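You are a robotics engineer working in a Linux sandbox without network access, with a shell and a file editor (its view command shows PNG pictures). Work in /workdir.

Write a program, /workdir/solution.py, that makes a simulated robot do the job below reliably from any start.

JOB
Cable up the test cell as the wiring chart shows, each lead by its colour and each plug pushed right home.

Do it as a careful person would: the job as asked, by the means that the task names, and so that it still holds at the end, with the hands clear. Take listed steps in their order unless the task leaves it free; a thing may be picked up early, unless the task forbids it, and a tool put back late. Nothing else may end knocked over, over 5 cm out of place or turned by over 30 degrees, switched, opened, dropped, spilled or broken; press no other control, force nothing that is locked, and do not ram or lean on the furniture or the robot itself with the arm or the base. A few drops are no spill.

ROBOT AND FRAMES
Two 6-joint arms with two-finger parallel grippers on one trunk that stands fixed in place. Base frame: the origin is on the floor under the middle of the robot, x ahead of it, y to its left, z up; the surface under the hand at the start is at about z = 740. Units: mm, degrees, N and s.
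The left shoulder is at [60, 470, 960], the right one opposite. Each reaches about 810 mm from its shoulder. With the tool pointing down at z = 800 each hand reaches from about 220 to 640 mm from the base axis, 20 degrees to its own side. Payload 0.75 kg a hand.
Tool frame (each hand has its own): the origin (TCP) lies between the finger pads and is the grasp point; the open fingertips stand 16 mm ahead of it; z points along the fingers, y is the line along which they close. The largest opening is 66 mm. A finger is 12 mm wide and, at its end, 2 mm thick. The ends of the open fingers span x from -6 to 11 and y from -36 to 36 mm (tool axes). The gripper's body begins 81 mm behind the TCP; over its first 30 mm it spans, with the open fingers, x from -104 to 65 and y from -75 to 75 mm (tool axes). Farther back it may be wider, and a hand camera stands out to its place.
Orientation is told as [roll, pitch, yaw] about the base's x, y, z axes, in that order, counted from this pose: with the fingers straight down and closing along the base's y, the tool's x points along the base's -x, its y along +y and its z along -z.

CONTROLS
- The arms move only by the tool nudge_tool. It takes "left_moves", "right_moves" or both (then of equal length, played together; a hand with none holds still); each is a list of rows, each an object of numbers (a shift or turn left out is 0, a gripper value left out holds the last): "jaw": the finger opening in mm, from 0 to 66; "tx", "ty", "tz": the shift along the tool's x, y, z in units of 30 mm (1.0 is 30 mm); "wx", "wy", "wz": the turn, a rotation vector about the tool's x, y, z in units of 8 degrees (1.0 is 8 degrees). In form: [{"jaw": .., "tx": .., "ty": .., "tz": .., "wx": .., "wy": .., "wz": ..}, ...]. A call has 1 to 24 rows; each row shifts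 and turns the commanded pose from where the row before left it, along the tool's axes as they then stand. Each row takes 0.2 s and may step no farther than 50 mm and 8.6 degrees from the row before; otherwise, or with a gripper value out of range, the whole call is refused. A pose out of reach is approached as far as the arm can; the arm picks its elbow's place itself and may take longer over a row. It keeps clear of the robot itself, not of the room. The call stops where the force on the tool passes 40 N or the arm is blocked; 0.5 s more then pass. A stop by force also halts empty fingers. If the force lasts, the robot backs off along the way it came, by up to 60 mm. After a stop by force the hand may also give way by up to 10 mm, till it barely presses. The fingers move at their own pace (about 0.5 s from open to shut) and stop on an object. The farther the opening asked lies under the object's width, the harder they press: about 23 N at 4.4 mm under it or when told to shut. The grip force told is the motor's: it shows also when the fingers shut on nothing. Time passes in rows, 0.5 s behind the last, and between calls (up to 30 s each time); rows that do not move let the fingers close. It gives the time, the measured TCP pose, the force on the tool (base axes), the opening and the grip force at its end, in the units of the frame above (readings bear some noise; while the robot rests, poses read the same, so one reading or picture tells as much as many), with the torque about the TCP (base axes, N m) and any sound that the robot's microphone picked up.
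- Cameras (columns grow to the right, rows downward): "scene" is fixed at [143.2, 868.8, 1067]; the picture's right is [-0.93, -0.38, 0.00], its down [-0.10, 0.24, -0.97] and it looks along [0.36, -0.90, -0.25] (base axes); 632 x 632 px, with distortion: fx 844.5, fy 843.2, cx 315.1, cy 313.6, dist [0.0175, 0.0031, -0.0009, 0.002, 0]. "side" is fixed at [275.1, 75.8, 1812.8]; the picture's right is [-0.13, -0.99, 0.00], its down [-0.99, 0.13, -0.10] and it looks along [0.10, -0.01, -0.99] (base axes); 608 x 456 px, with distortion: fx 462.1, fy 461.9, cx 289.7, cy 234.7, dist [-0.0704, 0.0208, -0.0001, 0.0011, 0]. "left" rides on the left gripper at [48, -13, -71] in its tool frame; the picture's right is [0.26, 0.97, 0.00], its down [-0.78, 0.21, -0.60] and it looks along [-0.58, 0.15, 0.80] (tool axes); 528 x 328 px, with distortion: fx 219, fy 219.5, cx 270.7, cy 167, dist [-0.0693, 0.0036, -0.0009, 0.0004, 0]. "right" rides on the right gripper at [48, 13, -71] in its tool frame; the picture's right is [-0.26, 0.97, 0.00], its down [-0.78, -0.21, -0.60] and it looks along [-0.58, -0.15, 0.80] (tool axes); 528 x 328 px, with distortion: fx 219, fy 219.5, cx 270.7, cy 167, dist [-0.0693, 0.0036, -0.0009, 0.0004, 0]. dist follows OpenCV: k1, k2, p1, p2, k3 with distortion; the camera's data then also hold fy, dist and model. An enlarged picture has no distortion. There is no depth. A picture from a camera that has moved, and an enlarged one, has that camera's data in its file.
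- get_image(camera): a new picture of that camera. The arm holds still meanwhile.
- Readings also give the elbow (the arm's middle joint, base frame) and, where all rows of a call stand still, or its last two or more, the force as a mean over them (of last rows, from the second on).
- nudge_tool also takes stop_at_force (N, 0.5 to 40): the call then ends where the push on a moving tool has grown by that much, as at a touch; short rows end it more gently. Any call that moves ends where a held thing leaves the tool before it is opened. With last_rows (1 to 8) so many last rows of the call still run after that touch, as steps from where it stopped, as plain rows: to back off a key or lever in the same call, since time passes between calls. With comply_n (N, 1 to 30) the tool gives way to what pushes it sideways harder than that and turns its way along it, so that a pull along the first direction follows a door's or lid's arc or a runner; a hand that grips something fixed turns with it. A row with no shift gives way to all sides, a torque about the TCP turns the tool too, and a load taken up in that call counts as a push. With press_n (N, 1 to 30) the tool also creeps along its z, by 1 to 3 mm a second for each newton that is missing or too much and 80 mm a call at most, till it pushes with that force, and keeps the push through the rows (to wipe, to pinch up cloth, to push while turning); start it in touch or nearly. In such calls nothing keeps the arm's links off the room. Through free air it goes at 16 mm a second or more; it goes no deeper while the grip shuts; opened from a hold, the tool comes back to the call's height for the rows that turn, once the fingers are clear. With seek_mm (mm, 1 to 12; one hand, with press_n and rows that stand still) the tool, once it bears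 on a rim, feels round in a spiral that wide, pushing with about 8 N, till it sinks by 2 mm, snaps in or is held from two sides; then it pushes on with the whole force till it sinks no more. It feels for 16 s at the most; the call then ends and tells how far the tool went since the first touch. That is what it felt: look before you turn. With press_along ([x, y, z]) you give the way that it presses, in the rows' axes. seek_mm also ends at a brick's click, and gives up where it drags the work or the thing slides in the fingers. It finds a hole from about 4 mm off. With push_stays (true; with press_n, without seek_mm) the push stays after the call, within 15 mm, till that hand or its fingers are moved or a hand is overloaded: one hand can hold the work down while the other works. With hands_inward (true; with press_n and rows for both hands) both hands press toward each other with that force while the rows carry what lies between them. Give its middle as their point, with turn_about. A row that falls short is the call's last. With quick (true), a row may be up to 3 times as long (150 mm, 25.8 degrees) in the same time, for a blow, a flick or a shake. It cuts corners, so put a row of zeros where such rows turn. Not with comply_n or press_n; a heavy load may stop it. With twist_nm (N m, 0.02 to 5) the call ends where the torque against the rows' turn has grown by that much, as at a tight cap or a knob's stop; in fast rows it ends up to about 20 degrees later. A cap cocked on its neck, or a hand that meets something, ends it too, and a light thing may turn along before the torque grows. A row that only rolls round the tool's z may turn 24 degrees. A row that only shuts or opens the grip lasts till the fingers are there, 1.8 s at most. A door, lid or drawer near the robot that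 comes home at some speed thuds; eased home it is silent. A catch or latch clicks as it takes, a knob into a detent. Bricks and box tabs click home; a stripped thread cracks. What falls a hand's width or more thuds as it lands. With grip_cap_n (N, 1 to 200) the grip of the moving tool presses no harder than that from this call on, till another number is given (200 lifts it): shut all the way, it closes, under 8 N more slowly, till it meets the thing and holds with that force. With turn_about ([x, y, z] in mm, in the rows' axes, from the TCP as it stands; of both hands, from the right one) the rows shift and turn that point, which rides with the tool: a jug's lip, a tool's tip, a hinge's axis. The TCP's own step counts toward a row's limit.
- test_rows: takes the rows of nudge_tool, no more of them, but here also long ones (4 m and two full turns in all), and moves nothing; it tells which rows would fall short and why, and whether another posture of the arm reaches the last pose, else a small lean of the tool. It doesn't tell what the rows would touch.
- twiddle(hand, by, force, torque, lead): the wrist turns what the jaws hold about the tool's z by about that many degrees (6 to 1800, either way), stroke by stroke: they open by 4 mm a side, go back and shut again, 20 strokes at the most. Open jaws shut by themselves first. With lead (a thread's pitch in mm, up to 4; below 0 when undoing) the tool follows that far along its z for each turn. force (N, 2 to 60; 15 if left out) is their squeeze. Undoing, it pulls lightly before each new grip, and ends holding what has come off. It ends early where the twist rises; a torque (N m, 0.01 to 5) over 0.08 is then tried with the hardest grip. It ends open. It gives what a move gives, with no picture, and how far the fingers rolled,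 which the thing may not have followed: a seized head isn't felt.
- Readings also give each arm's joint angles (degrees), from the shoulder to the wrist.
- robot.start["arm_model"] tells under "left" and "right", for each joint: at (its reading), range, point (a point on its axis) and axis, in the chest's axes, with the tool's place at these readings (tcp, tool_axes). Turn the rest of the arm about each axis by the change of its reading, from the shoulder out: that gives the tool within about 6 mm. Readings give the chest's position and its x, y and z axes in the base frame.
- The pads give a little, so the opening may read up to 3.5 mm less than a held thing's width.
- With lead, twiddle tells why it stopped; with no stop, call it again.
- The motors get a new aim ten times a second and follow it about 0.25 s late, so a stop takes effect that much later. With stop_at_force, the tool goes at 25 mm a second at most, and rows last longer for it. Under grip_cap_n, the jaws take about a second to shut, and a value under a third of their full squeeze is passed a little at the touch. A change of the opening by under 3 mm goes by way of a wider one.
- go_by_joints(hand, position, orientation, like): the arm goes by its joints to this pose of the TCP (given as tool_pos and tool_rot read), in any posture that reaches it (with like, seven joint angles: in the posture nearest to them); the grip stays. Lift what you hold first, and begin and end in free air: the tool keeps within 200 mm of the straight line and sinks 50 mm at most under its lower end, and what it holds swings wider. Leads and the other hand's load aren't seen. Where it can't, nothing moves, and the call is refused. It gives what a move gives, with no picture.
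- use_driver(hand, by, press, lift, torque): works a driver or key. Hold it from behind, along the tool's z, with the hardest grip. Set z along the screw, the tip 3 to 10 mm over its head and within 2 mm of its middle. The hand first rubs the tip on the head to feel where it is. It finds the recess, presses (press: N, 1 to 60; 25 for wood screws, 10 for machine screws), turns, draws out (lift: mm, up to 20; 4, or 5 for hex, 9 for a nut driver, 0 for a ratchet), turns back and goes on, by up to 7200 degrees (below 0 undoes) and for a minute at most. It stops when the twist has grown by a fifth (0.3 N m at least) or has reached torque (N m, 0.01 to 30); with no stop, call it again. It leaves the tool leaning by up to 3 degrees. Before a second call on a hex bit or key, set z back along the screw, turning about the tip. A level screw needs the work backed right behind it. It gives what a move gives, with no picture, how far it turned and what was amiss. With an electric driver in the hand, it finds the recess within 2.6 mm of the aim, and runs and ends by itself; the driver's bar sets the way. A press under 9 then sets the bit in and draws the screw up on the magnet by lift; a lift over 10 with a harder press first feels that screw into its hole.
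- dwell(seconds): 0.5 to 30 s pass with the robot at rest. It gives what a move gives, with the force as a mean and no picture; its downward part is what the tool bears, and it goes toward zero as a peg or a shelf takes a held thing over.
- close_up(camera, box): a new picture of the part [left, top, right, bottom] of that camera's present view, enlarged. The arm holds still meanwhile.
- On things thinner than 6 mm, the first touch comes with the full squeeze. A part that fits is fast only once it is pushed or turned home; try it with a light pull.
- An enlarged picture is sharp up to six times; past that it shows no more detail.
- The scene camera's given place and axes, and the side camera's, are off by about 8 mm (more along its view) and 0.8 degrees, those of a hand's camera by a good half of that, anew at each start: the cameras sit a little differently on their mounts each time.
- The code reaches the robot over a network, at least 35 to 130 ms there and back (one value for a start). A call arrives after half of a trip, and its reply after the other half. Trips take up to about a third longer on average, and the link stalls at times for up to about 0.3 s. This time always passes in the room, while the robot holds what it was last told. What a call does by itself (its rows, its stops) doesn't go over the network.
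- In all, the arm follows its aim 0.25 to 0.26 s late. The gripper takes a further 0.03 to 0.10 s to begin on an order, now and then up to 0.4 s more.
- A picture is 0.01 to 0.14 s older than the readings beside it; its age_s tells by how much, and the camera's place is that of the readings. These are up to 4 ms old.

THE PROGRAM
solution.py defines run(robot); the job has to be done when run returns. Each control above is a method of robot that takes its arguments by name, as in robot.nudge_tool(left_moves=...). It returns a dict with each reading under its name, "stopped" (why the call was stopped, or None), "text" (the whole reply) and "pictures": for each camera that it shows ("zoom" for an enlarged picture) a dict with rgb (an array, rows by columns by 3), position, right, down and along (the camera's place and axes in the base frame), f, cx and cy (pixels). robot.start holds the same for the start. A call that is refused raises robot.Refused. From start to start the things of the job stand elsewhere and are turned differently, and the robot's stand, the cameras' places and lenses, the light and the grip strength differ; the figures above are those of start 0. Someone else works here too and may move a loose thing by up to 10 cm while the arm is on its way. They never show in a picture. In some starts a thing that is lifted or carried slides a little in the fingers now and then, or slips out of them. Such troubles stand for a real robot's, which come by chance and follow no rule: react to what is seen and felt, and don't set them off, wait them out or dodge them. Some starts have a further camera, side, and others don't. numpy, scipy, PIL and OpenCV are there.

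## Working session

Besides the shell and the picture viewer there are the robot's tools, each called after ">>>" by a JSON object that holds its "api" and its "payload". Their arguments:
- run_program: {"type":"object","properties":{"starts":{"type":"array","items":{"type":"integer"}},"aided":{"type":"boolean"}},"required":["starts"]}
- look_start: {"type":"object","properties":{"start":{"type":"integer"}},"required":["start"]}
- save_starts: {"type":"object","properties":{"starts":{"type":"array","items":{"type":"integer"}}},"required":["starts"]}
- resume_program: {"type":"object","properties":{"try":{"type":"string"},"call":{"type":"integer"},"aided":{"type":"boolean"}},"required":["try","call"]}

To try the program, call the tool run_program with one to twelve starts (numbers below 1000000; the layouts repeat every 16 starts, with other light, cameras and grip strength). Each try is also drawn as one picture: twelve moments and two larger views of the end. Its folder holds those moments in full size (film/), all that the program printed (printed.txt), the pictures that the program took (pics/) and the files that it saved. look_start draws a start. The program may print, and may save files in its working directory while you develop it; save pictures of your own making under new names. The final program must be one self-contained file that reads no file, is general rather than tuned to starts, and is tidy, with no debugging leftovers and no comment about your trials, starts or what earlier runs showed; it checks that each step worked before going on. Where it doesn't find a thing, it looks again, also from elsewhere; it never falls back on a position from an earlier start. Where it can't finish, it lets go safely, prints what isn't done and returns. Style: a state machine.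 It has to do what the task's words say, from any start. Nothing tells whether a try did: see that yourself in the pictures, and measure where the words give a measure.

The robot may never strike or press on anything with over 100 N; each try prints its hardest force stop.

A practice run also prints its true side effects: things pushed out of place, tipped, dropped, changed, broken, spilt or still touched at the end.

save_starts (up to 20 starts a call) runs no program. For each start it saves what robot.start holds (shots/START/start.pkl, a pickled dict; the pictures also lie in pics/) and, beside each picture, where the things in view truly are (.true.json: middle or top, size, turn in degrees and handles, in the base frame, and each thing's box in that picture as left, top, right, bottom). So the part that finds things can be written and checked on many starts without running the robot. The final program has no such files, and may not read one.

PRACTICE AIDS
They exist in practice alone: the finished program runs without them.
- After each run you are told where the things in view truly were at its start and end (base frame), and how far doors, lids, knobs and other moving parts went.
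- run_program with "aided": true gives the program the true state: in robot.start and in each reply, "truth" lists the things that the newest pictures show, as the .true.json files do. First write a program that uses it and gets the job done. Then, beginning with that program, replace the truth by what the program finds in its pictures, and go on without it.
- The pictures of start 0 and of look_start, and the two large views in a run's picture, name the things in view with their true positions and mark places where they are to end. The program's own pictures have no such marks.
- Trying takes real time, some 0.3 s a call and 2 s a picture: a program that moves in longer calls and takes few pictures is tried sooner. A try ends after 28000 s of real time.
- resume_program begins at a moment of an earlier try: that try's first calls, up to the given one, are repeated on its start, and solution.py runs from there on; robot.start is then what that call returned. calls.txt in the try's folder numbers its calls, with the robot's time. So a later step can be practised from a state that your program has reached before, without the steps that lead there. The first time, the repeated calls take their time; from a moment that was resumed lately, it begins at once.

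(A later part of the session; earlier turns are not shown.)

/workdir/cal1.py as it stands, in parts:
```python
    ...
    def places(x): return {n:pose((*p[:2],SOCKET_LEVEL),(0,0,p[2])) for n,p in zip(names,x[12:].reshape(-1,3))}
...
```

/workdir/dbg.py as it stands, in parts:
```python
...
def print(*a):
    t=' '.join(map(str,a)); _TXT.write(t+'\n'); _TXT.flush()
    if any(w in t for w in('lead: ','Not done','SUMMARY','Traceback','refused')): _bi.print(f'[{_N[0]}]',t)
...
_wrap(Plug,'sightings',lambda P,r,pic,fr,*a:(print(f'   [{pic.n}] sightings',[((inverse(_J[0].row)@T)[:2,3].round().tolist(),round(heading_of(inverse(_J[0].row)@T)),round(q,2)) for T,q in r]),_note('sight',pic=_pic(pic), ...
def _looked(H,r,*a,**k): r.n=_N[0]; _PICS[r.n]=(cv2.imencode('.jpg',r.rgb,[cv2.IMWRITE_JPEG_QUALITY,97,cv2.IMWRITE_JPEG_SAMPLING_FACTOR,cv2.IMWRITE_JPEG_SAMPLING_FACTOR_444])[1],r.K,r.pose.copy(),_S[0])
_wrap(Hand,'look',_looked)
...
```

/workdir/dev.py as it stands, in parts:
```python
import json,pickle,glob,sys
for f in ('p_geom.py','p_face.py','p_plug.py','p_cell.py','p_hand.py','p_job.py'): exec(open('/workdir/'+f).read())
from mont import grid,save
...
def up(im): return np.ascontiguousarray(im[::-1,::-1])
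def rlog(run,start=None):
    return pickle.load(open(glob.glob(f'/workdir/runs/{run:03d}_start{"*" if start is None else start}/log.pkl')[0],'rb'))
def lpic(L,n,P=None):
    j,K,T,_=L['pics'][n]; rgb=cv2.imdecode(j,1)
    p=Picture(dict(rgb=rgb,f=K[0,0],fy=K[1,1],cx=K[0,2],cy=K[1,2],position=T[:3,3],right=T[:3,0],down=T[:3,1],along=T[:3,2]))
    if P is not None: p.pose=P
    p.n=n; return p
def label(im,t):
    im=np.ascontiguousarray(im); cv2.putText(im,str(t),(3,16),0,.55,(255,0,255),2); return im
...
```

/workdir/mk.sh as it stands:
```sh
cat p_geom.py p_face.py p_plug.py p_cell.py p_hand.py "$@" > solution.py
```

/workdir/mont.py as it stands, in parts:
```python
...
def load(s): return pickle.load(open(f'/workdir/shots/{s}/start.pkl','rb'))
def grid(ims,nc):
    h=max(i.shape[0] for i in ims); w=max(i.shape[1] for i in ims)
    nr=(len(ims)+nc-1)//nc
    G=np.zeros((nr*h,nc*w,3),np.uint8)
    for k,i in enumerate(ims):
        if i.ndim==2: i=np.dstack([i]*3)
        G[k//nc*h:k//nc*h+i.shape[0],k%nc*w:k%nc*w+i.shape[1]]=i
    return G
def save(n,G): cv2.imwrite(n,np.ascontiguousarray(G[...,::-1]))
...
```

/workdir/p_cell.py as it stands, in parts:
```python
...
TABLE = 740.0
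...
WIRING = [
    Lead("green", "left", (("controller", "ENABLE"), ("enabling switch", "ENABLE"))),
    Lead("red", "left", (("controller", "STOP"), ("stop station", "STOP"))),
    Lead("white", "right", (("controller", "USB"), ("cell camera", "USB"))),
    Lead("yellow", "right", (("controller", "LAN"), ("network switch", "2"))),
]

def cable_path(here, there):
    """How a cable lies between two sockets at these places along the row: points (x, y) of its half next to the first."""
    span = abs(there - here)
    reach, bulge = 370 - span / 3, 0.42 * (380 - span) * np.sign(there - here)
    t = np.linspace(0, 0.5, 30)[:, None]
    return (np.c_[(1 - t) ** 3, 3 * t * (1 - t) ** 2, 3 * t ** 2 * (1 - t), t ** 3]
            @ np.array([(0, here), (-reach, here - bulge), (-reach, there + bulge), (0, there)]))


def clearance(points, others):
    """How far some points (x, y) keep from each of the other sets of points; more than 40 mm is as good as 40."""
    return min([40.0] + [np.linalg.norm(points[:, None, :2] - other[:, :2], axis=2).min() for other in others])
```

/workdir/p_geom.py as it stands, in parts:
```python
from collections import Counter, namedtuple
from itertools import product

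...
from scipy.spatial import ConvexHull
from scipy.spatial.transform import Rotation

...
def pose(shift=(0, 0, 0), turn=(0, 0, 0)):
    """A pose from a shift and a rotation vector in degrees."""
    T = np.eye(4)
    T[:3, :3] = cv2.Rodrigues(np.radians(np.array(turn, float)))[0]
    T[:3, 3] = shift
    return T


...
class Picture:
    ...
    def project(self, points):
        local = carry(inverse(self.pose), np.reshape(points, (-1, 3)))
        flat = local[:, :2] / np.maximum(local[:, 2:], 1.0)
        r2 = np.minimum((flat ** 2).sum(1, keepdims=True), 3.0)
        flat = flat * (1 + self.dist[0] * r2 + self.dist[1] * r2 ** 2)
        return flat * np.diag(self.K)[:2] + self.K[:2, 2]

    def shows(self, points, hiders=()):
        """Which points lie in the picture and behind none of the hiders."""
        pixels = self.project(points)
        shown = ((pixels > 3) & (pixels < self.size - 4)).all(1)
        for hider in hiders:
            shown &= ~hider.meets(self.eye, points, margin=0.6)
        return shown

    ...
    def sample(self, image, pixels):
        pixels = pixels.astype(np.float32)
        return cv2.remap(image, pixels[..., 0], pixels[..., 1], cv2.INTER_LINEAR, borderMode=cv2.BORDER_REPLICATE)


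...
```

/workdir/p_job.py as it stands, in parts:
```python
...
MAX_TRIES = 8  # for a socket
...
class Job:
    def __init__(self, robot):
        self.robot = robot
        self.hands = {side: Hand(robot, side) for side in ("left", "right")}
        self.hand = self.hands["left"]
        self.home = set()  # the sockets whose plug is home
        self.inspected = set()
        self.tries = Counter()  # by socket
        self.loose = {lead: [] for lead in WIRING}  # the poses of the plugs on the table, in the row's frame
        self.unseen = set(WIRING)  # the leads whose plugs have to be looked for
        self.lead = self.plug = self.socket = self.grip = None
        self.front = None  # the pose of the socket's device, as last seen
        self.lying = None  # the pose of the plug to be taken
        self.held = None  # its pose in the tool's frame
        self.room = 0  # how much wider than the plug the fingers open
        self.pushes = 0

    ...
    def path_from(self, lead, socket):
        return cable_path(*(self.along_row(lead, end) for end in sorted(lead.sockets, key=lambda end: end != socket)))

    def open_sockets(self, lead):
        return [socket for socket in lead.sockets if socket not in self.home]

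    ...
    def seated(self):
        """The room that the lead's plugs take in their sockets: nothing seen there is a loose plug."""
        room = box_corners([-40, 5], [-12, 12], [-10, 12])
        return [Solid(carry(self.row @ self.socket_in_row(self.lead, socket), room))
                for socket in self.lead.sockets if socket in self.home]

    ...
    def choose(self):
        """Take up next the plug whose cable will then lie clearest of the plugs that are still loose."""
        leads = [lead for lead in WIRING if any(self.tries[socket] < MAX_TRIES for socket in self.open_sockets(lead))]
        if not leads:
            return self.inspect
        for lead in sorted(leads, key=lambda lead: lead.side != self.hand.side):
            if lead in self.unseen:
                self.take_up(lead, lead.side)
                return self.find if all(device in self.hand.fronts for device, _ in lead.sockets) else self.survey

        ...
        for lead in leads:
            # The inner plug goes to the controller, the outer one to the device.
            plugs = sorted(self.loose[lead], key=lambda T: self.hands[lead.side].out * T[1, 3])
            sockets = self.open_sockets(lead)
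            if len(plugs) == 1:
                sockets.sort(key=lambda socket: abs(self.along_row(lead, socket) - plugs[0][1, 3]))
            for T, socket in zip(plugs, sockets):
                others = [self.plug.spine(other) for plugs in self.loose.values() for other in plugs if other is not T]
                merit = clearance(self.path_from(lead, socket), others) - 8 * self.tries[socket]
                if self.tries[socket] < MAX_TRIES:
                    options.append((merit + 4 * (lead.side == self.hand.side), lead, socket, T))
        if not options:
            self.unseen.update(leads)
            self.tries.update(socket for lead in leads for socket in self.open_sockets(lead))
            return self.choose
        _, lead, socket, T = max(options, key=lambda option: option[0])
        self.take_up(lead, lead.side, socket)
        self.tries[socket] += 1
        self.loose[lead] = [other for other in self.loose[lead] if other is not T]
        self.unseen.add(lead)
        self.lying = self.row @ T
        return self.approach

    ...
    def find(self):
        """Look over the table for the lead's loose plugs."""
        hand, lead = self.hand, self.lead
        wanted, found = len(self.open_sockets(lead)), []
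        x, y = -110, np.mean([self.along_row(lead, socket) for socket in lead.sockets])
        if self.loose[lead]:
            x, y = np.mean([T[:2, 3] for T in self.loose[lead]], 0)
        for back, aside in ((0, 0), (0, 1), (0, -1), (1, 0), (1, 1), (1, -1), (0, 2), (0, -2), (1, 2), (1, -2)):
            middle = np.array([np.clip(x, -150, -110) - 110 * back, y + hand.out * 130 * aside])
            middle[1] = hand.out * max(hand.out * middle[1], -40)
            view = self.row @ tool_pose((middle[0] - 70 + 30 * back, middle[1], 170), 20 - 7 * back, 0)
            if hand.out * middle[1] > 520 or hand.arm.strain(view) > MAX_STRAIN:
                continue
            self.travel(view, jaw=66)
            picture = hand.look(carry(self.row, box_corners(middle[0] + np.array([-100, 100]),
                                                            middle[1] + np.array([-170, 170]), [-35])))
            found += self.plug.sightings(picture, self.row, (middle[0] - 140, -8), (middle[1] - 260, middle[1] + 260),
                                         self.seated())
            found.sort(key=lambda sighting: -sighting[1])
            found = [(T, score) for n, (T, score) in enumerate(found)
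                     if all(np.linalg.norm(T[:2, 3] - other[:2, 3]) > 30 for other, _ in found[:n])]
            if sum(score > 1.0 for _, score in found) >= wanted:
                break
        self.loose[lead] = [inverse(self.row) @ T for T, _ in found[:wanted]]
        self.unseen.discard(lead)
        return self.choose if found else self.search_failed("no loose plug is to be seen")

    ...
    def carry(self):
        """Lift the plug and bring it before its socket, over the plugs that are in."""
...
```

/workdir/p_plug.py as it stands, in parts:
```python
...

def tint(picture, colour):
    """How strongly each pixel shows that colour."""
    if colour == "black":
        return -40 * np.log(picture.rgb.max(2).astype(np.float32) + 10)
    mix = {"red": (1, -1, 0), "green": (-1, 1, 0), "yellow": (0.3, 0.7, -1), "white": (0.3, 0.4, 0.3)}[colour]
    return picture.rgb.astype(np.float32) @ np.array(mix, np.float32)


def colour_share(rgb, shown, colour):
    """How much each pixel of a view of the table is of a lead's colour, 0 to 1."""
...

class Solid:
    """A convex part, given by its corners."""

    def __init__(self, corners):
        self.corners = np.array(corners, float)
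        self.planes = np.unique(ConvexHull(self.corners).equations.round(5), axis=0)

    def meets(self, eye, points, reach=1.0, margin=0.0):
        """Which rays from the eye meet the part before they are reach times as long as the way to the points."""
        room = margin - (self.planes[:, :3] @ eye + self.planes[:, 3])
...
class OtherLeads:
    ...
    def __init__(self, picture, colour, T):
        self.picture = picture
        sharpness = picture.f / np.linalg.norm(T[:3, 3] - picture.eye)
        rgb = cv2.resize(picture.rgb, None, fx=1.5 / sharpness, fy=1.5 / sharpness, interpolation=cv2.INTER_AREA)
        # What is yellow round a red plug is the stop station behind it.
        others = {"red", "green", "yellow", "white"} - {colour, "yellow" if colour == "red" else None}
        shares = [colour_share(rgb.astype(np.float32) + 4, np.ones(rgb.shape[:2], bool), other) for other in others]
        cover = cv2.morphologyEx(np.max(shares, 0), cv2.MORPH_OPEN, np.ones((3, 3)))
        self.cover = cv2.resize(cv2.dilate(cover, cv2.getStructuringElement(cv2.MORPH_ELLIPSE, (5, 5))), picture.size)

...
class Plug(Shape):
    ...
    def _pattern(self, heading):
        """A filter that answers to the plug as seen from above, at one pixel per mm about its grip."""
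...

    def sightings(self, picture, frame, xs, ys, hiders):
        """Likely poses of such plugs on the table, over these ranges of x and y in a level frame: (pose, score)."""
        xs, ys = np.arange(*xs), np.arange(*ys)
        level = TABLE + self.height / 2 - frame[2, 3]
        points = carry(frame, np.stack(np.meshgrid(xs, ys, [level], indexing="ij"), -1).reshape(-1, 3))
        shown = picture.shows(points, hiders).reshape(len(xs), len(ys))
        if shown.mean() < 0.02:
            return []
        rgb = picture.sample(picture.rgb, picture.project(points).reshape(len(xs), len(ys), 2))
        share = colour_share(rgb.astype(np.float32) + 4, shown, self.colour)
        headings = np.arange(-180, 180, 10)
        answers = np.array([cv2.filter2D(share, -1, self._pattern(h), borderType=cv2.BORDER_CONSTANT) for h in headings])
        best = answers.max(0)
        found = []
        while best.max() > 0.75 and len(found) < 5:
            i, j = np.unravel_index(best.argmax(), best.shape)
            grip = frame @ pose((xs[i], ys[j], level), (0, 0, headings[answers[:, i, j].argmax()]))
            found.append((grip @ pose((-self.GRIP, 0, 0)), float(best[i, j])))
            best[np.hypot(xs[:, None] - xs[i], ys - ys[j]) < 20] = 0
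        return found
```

View /workdir/v/m.png

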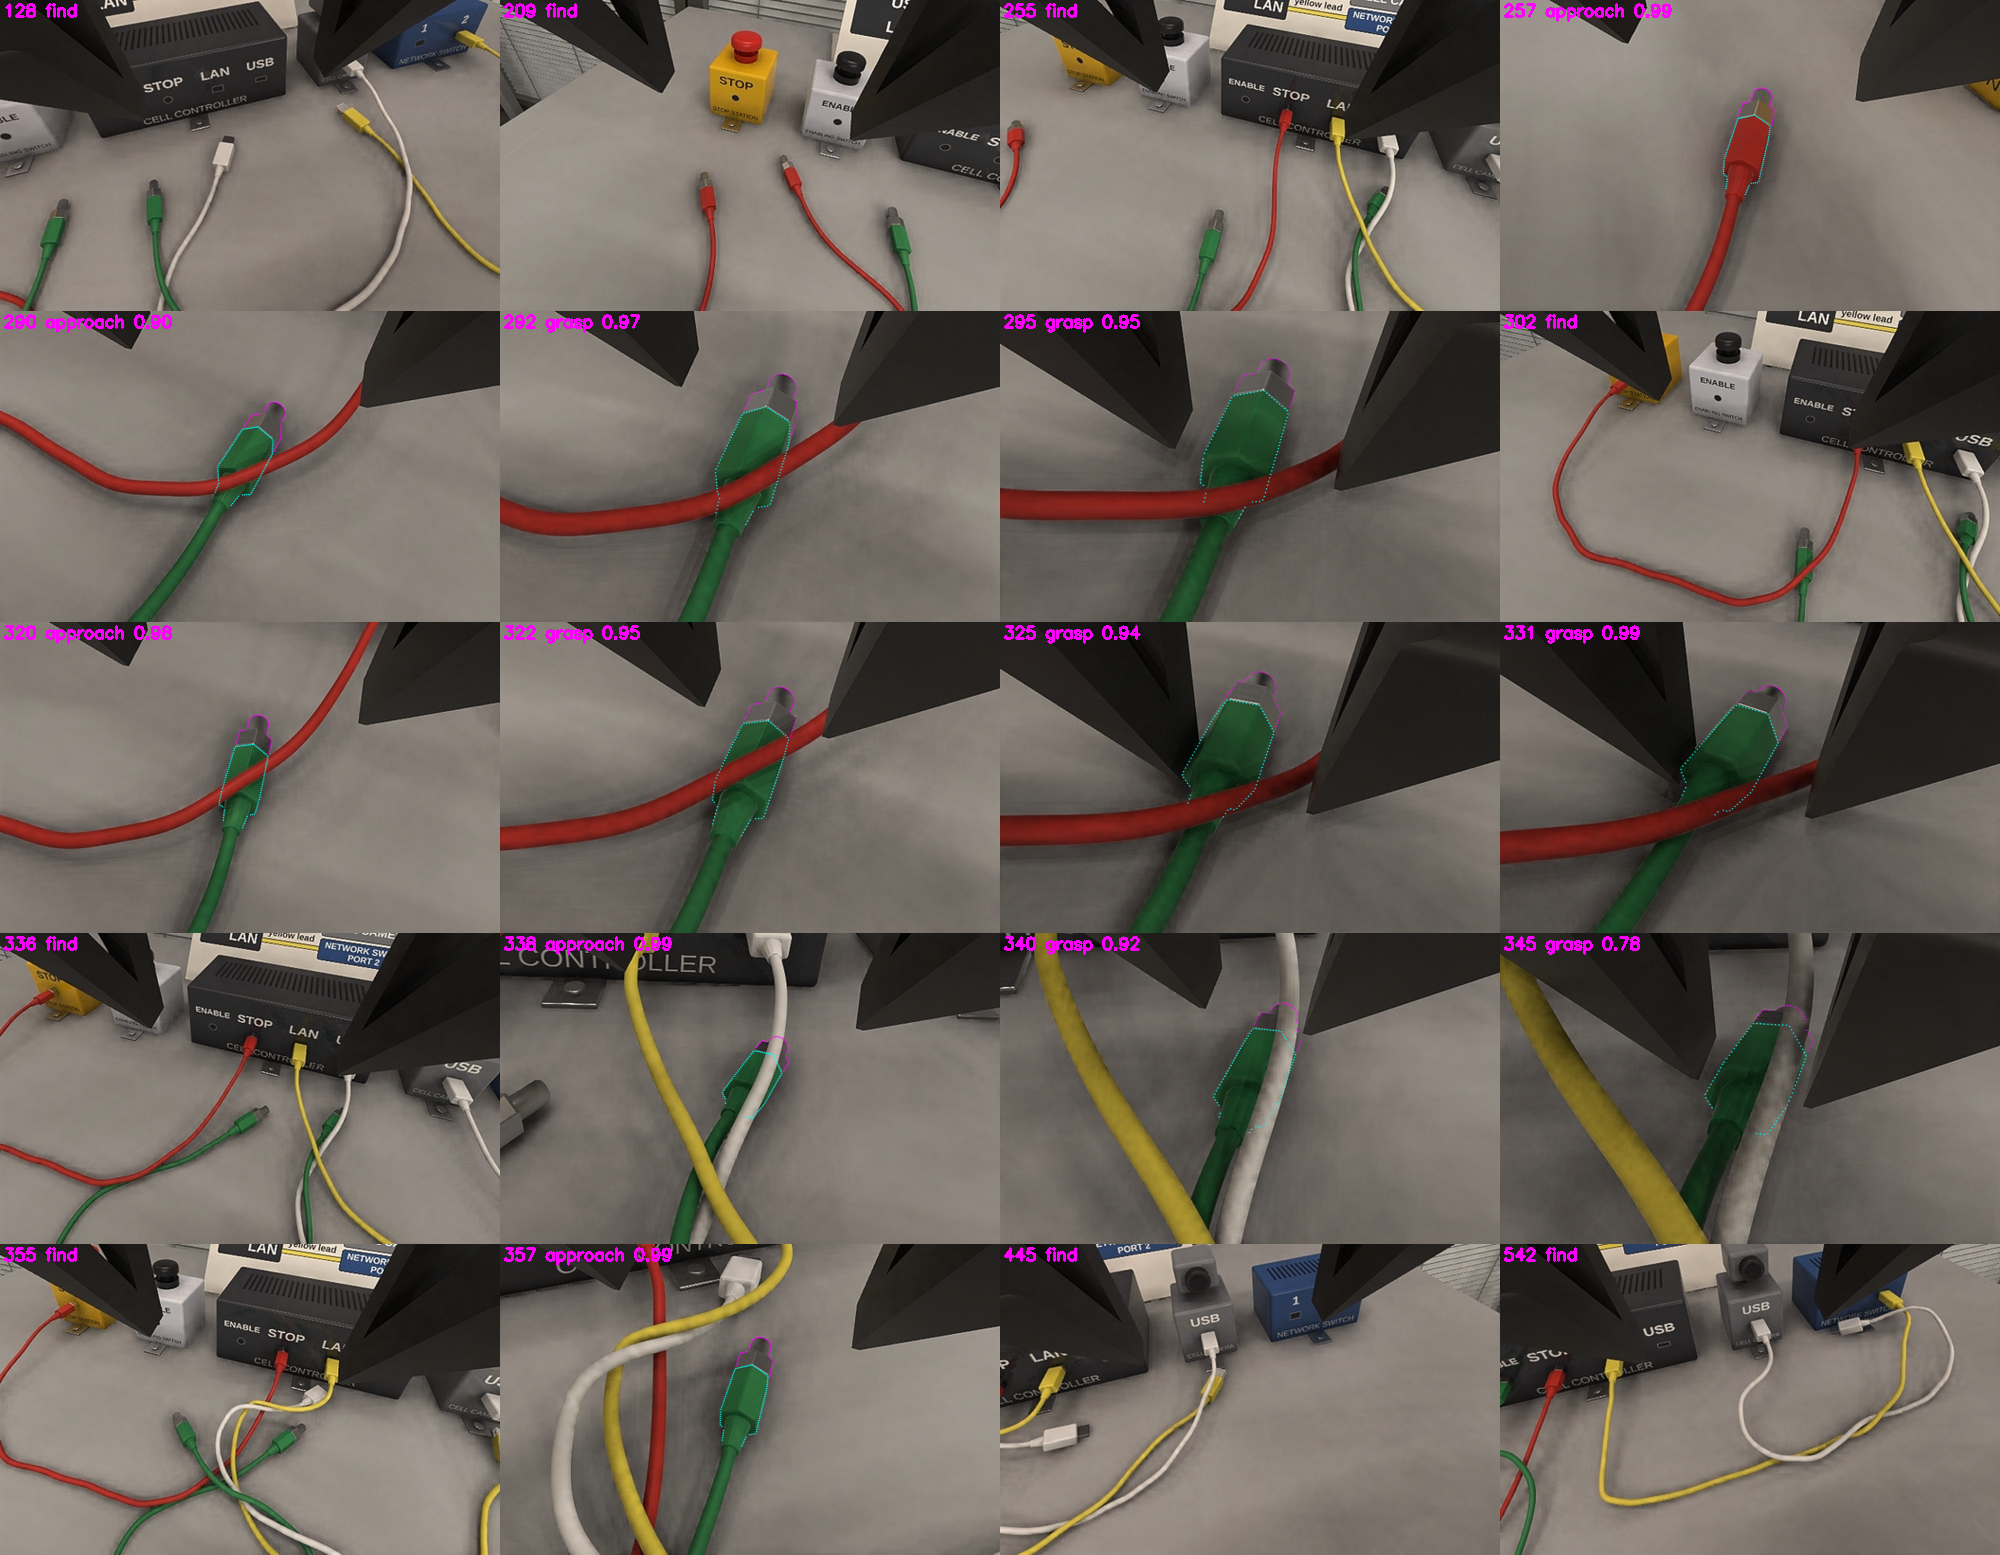

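```bash
cd /workdir; cp p_plug.py p_plug_028.py; cp p_job.py p_job_028.py; python3 - <<'E'
s=open('p_plug.py').read()
s=s.replace('''class Solid:
    """A convex part''','''class Plan:
    """A picture redrawn as seen from above, at one pixel per mm, over ranges of x and y in a level frame."""

    def __init__(self, picture, frame, xs, ys, height, hiders=()):
        self.frame = frame
        self.places = np.stack(np.meshgrid(np.arange(*xs), np.arange(*ys), [TABLE + height - frame[2, 3]], indexing="ij"), -1)[:, :, 0]
        points = carry(frame, self.places.reshape(-1, 3))
        self.shown = picture.shows(points, hiders).reshape(self.places.shape[:2])
        self.rgb = picture.sample(picture.rgb, picture.project(points).reshape(*self.shown.shape, 2)).astype(np.float32) + 4

    def share(self, colour):
        return colour_share(self.rgb, self.shown, colour) if self.shown.mean() > 0.02 else np.zeros(self.shown.shape, np.float32)

    def crossings(self):
        """Where one lead hides a short stretch of another: (upper colour, lower colour, place)."""
        shares = {colour: self.share(colour) for colour in COLOURS}
        for lower, share in shares.items():
            outlines = cv2.findContours((share > 0.4).astype(np.uint8), cv2.RETR_EXTERNAL, cv2.CHAIN_APPROX_NONE)[0]
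            for one, other in combinations([line[:, 0, ::-1] for line in outlines if len(line) > 30], 2):
                distances = cdist(one, other)
                i, j = np.unravel_index(distances.argmin(), distances.shape)
                gap = tuple(np.linspace(one[i], other[j], 12)[1:-1].round().astype(int).T)
                upper = max(set(COLOURS) - {lower}, key=lambda colour: shares[colour][gap].mean())
                if distances[i, j] < 45 and shares[upper][gap].mean() > 0.35:
                    yield upper, lower, self.places[gap].mean(0)


class Solid:
    """A convex part''',1)
s=s.replace('''

def tint(picture, colour):''','''
COLOURS = ("red", "green", "white", "yellow")


def tint(picture, colour):''',1)
s=s.replace('''others = {"red", "green", "yellow", "white"} - {''','''others = set(COLOURS) - {''')
old=s[s.index("    def sightings("):]
new='''    def sightings(self, picture, frame, xs, ys, hiders):
        """Likely poses of such plugs on the table, over these ranges of x and y in a level frame: (pose, score)."""
        plan = Plan(picture, frame, xs, ys, self.height / 2, hiders)
        share = plan.share(self.colour)
        headings = np.arange(-180, 180, 10)
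        answers = np.array([cv2.filter2D(share, -1, self._pattern(h), borderType=cv2.BORDER_CONSTANT) for h in headings])
        best = answers.max(0)
        found = []
        while best.max() > 0.75 and len(found) < 5:
            i, j = np.unravel_index(best.argmax(), best.shape)
            grip = frame @ pose(plan.places[i, j], (0, 0, headings[answers[:, i, j].argmax()]))
            found.append((grip @ pose((-self.GRIP, 0, 0)), float(best[i, j])))
            best[np.linalg.norm(plan.places - plan.places[i, j], axis=2) < 20] = 0
        return found
'''
s=s.replace(old,new)
open('p_plug.py','w').write(s)
g=open('p_geom.py').read()
g=g.replace("from itertools import product","from itertools import combinations, product").replace("from scipy.spatial.transform","from scipy.spatial.distance import cdist\nfrom scipy.spatial.transform")
open('p_geom.py','w').write(g)
E
cat > t8.py <<'E'
from dev import *
ims=[]
for d in sorted(glob.glob('runs/028_start*'))+[f'runs/025_start{s}' for s in (16,20,21,23)]:
    L=pickle.load(open(d+'/log.pkl','rb'))
    S=[k for t,n,k in L['log'] if t=='sight' and L['pics'][k['pic']['n']][3]=='find']
    seen=set(); acc=np.zeros((260,820,3),np.float32); cs=[]
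    for k in S:
        if k['colour'] in seen: continue
        seen.add(k['colour'])
        p=lpic(L,k['pic']['n'],k['pic']['pose'])
        P=Plan(p,k['frame'],(-260,0),(-410,410),5)
        m=P.shown&(P.rgb.max(2)>acc.max(2)*1.5); acc[m]=P.rgb[m]
        cs+=list(Plan(p,k['frame'],(-260,-20),(-410,410),5).crossings())
    im=up(np.clip(acc,0,255).astype(np.uint8))
    for i,(u,l,xy) in enumerate(cs):
        c=(int(409-xy[1]),int(-1-xy[0])); cv2.circle(im,c,10,(0,0,255),1); cv2.putText(im,u[0]+'/'+l[0],(c[0]+12,c[1]+14*(i%3)),0,.55,(0,255,255),2)
    ims.append(label(im,d[5:]))
save('v/m.png',grid(ims,2))
E
python3 t8.py
```

```text
(no output)
```

View /workdir/v/m.png

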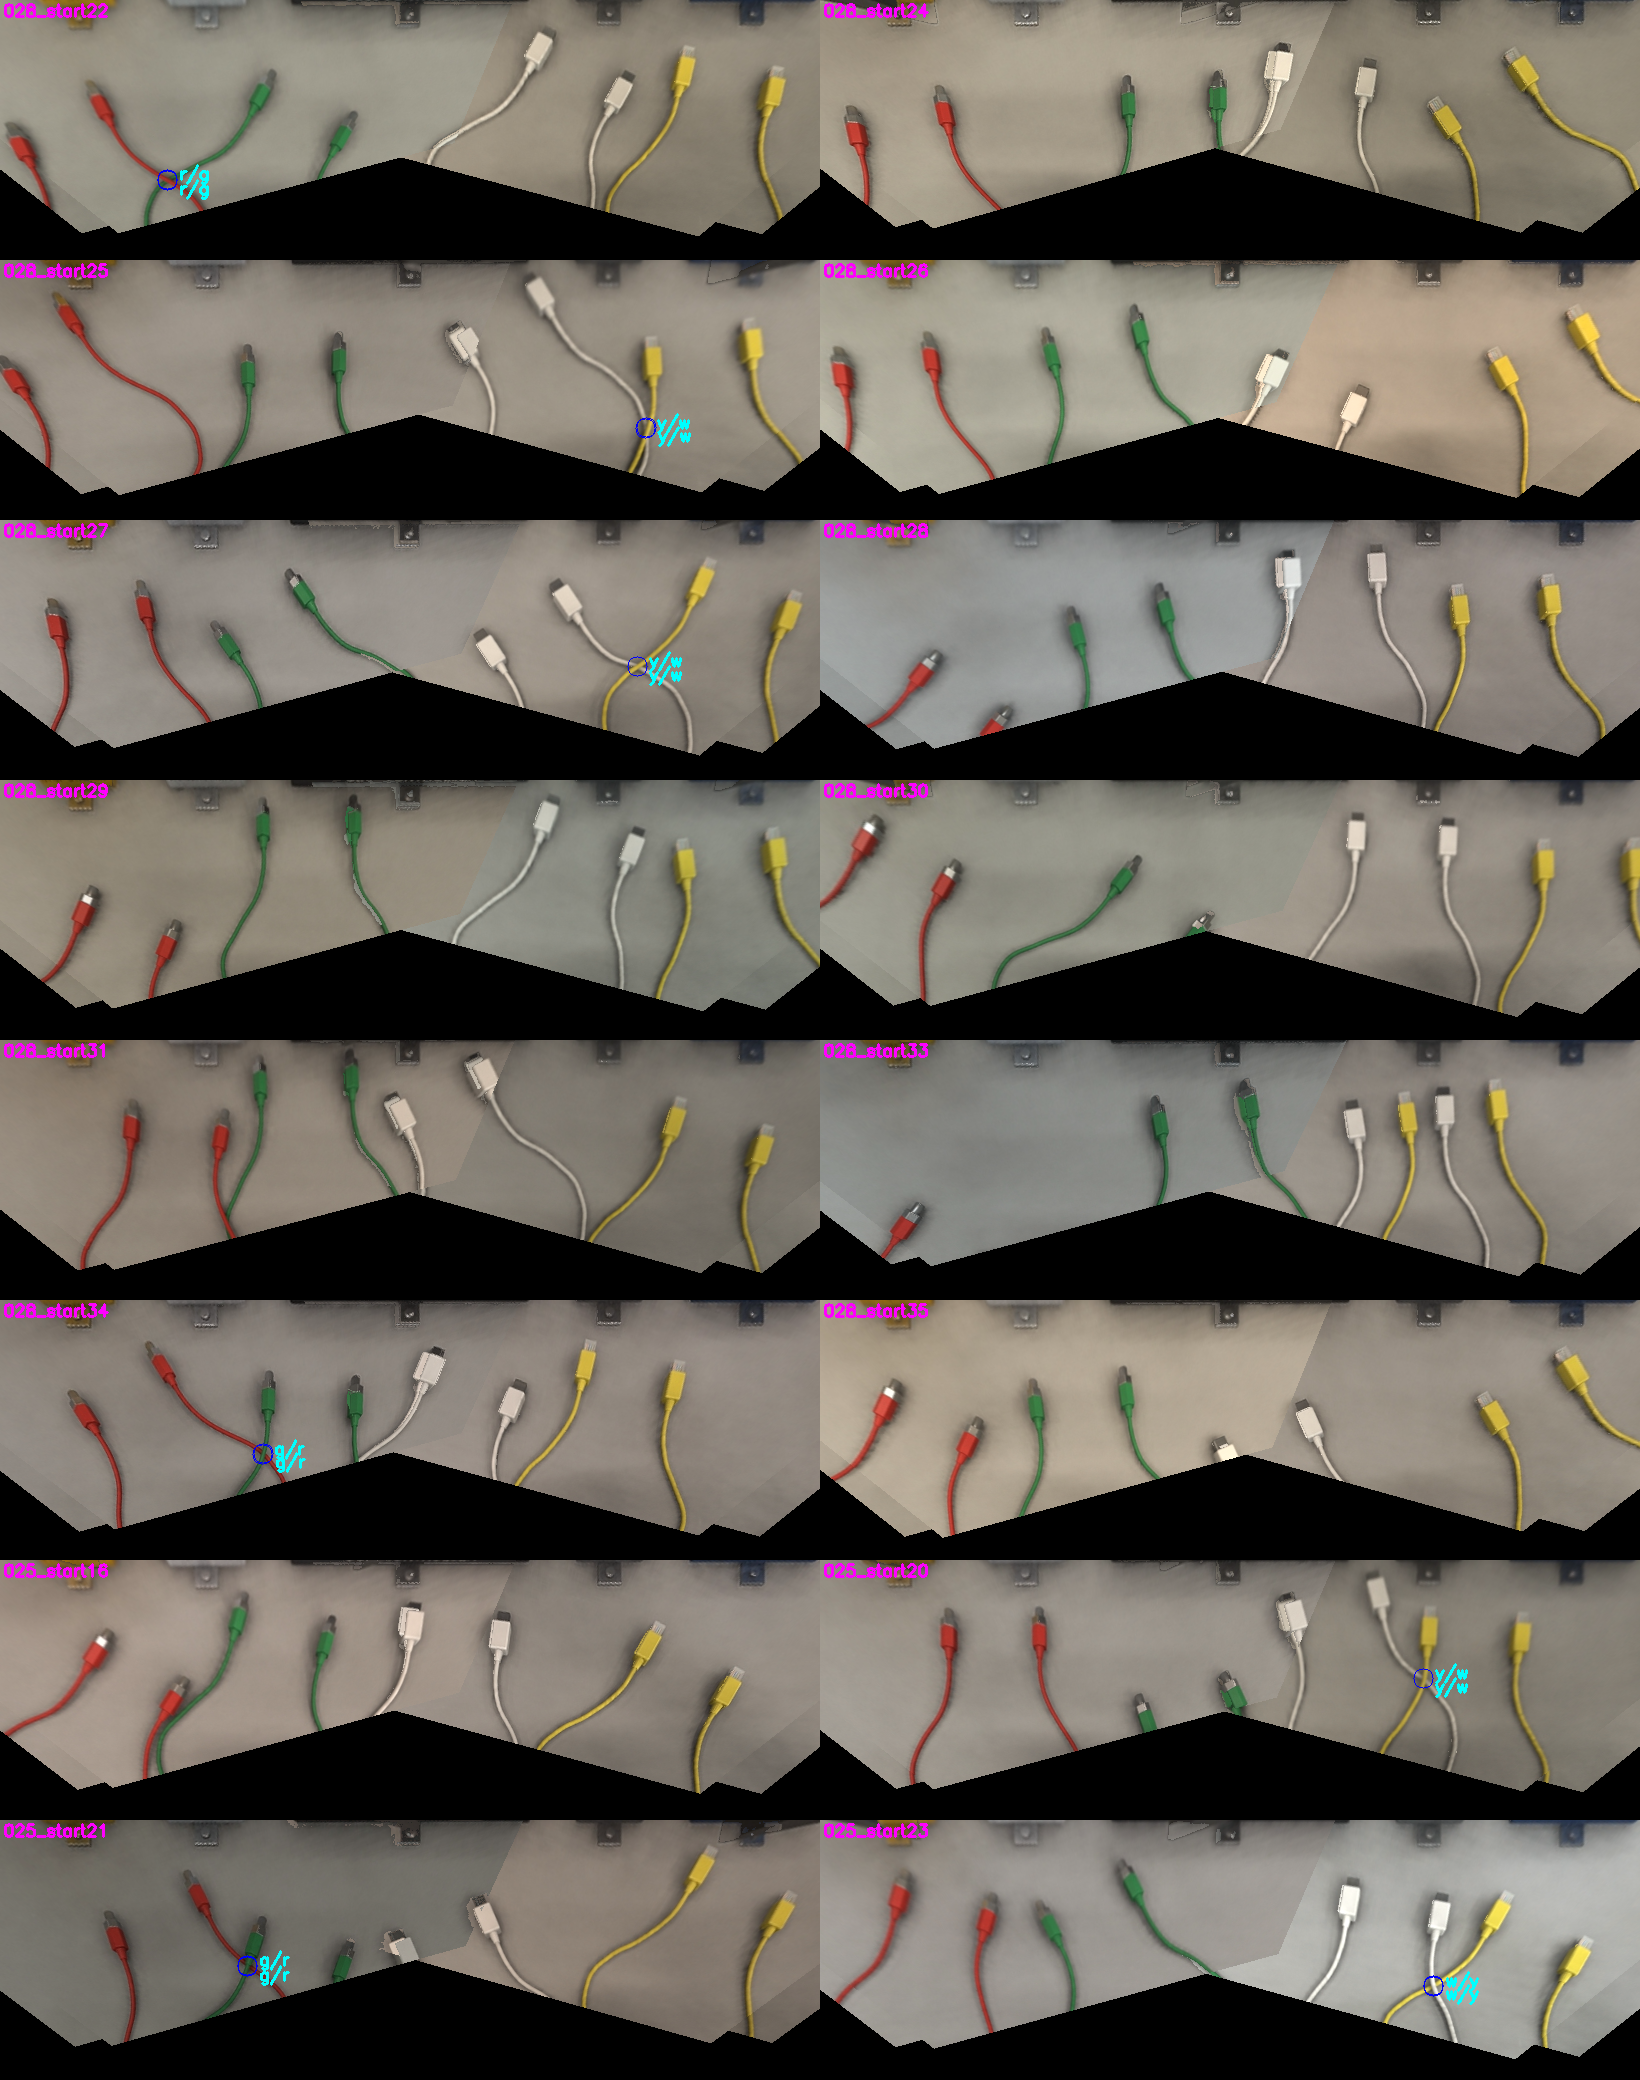

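```bash
cd /workdir; python3 - <<'E'
s=open('p_job.py').read()
s=s.replace('''        self.unseen = set(WIRING)  # the leads whose plugs have to be looked for
''','''        self.unseen = set(WIRING)  # the leads whose plugs have to be looked for
        self.crossings = []  # where cables were seen to cross: (upper lead, lower lead, place in the row's frame)
''')
s=s.replace('''    def open_sockets(self, lead):''','''    def riders(self, lead, T):
        """The loose plugs whose cables lie over the cable of the plug at T: (lead, distance from that crossing)."""
        for upper, lower, place in self.crossings:
            if lower == lead and min(self.loose[lead], key=lambda other: np.linalg.norm(other[:3, 3] - place)) is T:
                yield from ((upper, np.linalg.norm(other[:3, 3] - place)) for other in self.loose[upper])

    def open_sockets(self, lead):''',1)
s=s.replace('''        """Take up next the plug whose cable will then lie clearest of the plugs that are still loose."""''','''        """Take up next a plug that drags no other along and whose cable will lie clear of those still loose."""''')
s=s.replace('''                merit = clearance(self.path_from(lead, socket), others) - 8 * self.tries[socket]
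                if self.tries[socket] < MAX_TRIES:
''','''                path = np.concatenate([self.path_from(lead, end) for end in lead.sockets if end in self.home | {socket}])
                drag = max((np.clip((170 - distance) / 3, 0, 30) for _, distance in self.riders(lead, T)), default=0)
                merit = clearance(path, others) - drag - 8 * max(self.tries[socket] - 2, 0)
                if self.tries[socket] < MAX_TRIES:
''')
s=s.replace('''        self.loose[lead] = [other for other in self.loose[lead] if other is not T]
        self.unseen.add(lead)
''','''        self.unseen.update([lead], (upper for upper, distance in self.riders(lead, T) if distance < 200))
        self.loose[lead] = [other for other in self.loose[lead] if other is not T]
''')
s=s.replace('''        """Look over the table for the lead's loose plugs."""''','''        """Look over the table for the lead's loose plugs and for where its cable crosses others."""''')
s=s.replace('''((0, 0), (0, 1), (0, -1), (1, 0), (1, 1), (1, -1), (0, 2), (0, -2), (1, 2), (1, -2))''','''((0, 0), (1, 0), (0, 1), (0, -1), (1, 1), (1, -1), (0, 2), (0, -2), (1, 2), (1, -2))''')
s=s.replace('''            found += self.plug.sightings(picture, self.row, (middle[0] - 140, -8), (middle[1] - 260, middle[1] + 260),
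                                         self.seated())
''','''            xs, ys = (middle[0] - 140, -8), (middle[1] - 260, middle[1] + 260)
            self.crossings += [(LEADS[upper], LEADS[lower], place)
                               for upper, lower, place in Plan(picture, self.row, xs, ys, 5, hand.hiders).crossings()]
            found += self.plug.sightings(picture, self.row, xs, ys, self.seated())
''')
s=s.replace('''            if sum(score > 1.0 for _, score in found) >= wanted:
                break''','''            if sum(score > 1.0 for _, score in found) >= wanted and (back or aside or wanted == 1):
                break''')
open('p_job.py','w').write(s)
c=open('p_cell.py').read()
c=c.replace(''']


def cable_path''',''']
LEADS = {lead.colour: lead for lead in WIRING}


def cable_path''')
open('p_cell.py','w').write(c)
d=open('dbg.py').read()
d=d.replace("def _looked(","""def _crossed(P,pic,*a,**k): pass
_oc=Plan.crossings
def _nc(P):
    r=list(_oc(P)); print('   crossings',[(u,l,p[:2].round().tolist()) for u,l,p in r]); return r
Plan.crossings=_nc
def _looked(""")
open('dbg.py','w').write(d)
E
sh mk.sh p_job.py dbg.py; python3 -c "
import ast;ast.parse(open('solution.py').read())"; sed -n '/def choose/,/def survey/p' p_job.py
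```

```text
    def choose(self):
        """Take up next a plug that drags no other along and whose cable will lie clear of those still loose."""
        leads = [lead for lead in WIRING if any(self.tries[socket] < MAX_TRIES for socket in self.open_sockets(lead))]
        if not leads:
            return self.inspect
        for lead in sorted(leads, key=lambda lead: lead.side != self.hand.side):
            if lead in self.unseen:
                self.take_up(lead, lead.side)
                return self.find if all(device in self.hand.fronts for device, _ in lead.sockets) else self.survey

        options = []
        for lead in leads:
            # The inner plug goes to the controller, the outer one to the device.
            plugs = sorted(self.loose[lead], key=lambda T: self.hands[lead.side].out * T[1, 3])
            sockets = self.open_sockets(lead)
            if len(plugs) == 1:
                sockets.sort(key=lambda socket: abs(self.along_row(lead, socket) - plugs[0][1, 3]))
            for T, socket in zip(plugs, sockets):
                others = [self.plug.spine(other) for plugs in self.loose.values() for other in plugs if other is not T]
                path = np.concatenate([self.path_from(lead, end) for end in lead.sockets if end in self.home | {socket}])
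                drag = max((np.clip((170 - distance) / 3, 0, 30) for _, distance in self.riders(lead, T)), default=0)
                merit = clearance(path, others) - drag - 8 * max(self.tries[socket] - 2, 0)
                if self.tries[socket] < MAX_TRIES:
                    options.append((merit + 4 * (lead.side == self.hand.side), lead, socket, T))
        if not options:
            self.unseen.update(leads)
            self.tries.update(socket for lead in leads for socket in self.open_sockets(lead))
            return self.choose
        _, lead, socket, T = max(options, key=lambda option: option[0])
        self.take_up(lead, lead.side, socket)
        self.tries[socket] += 1
        self.unseen.update([lead], (upper for upper, distance in self.riders(lead, T) if distance < 200))
        self.loose[lead] = [other for other in self.loose[lead] if other is not T]
        self.lying = self.row @ T
        return self.approach

    def survey(self):
```

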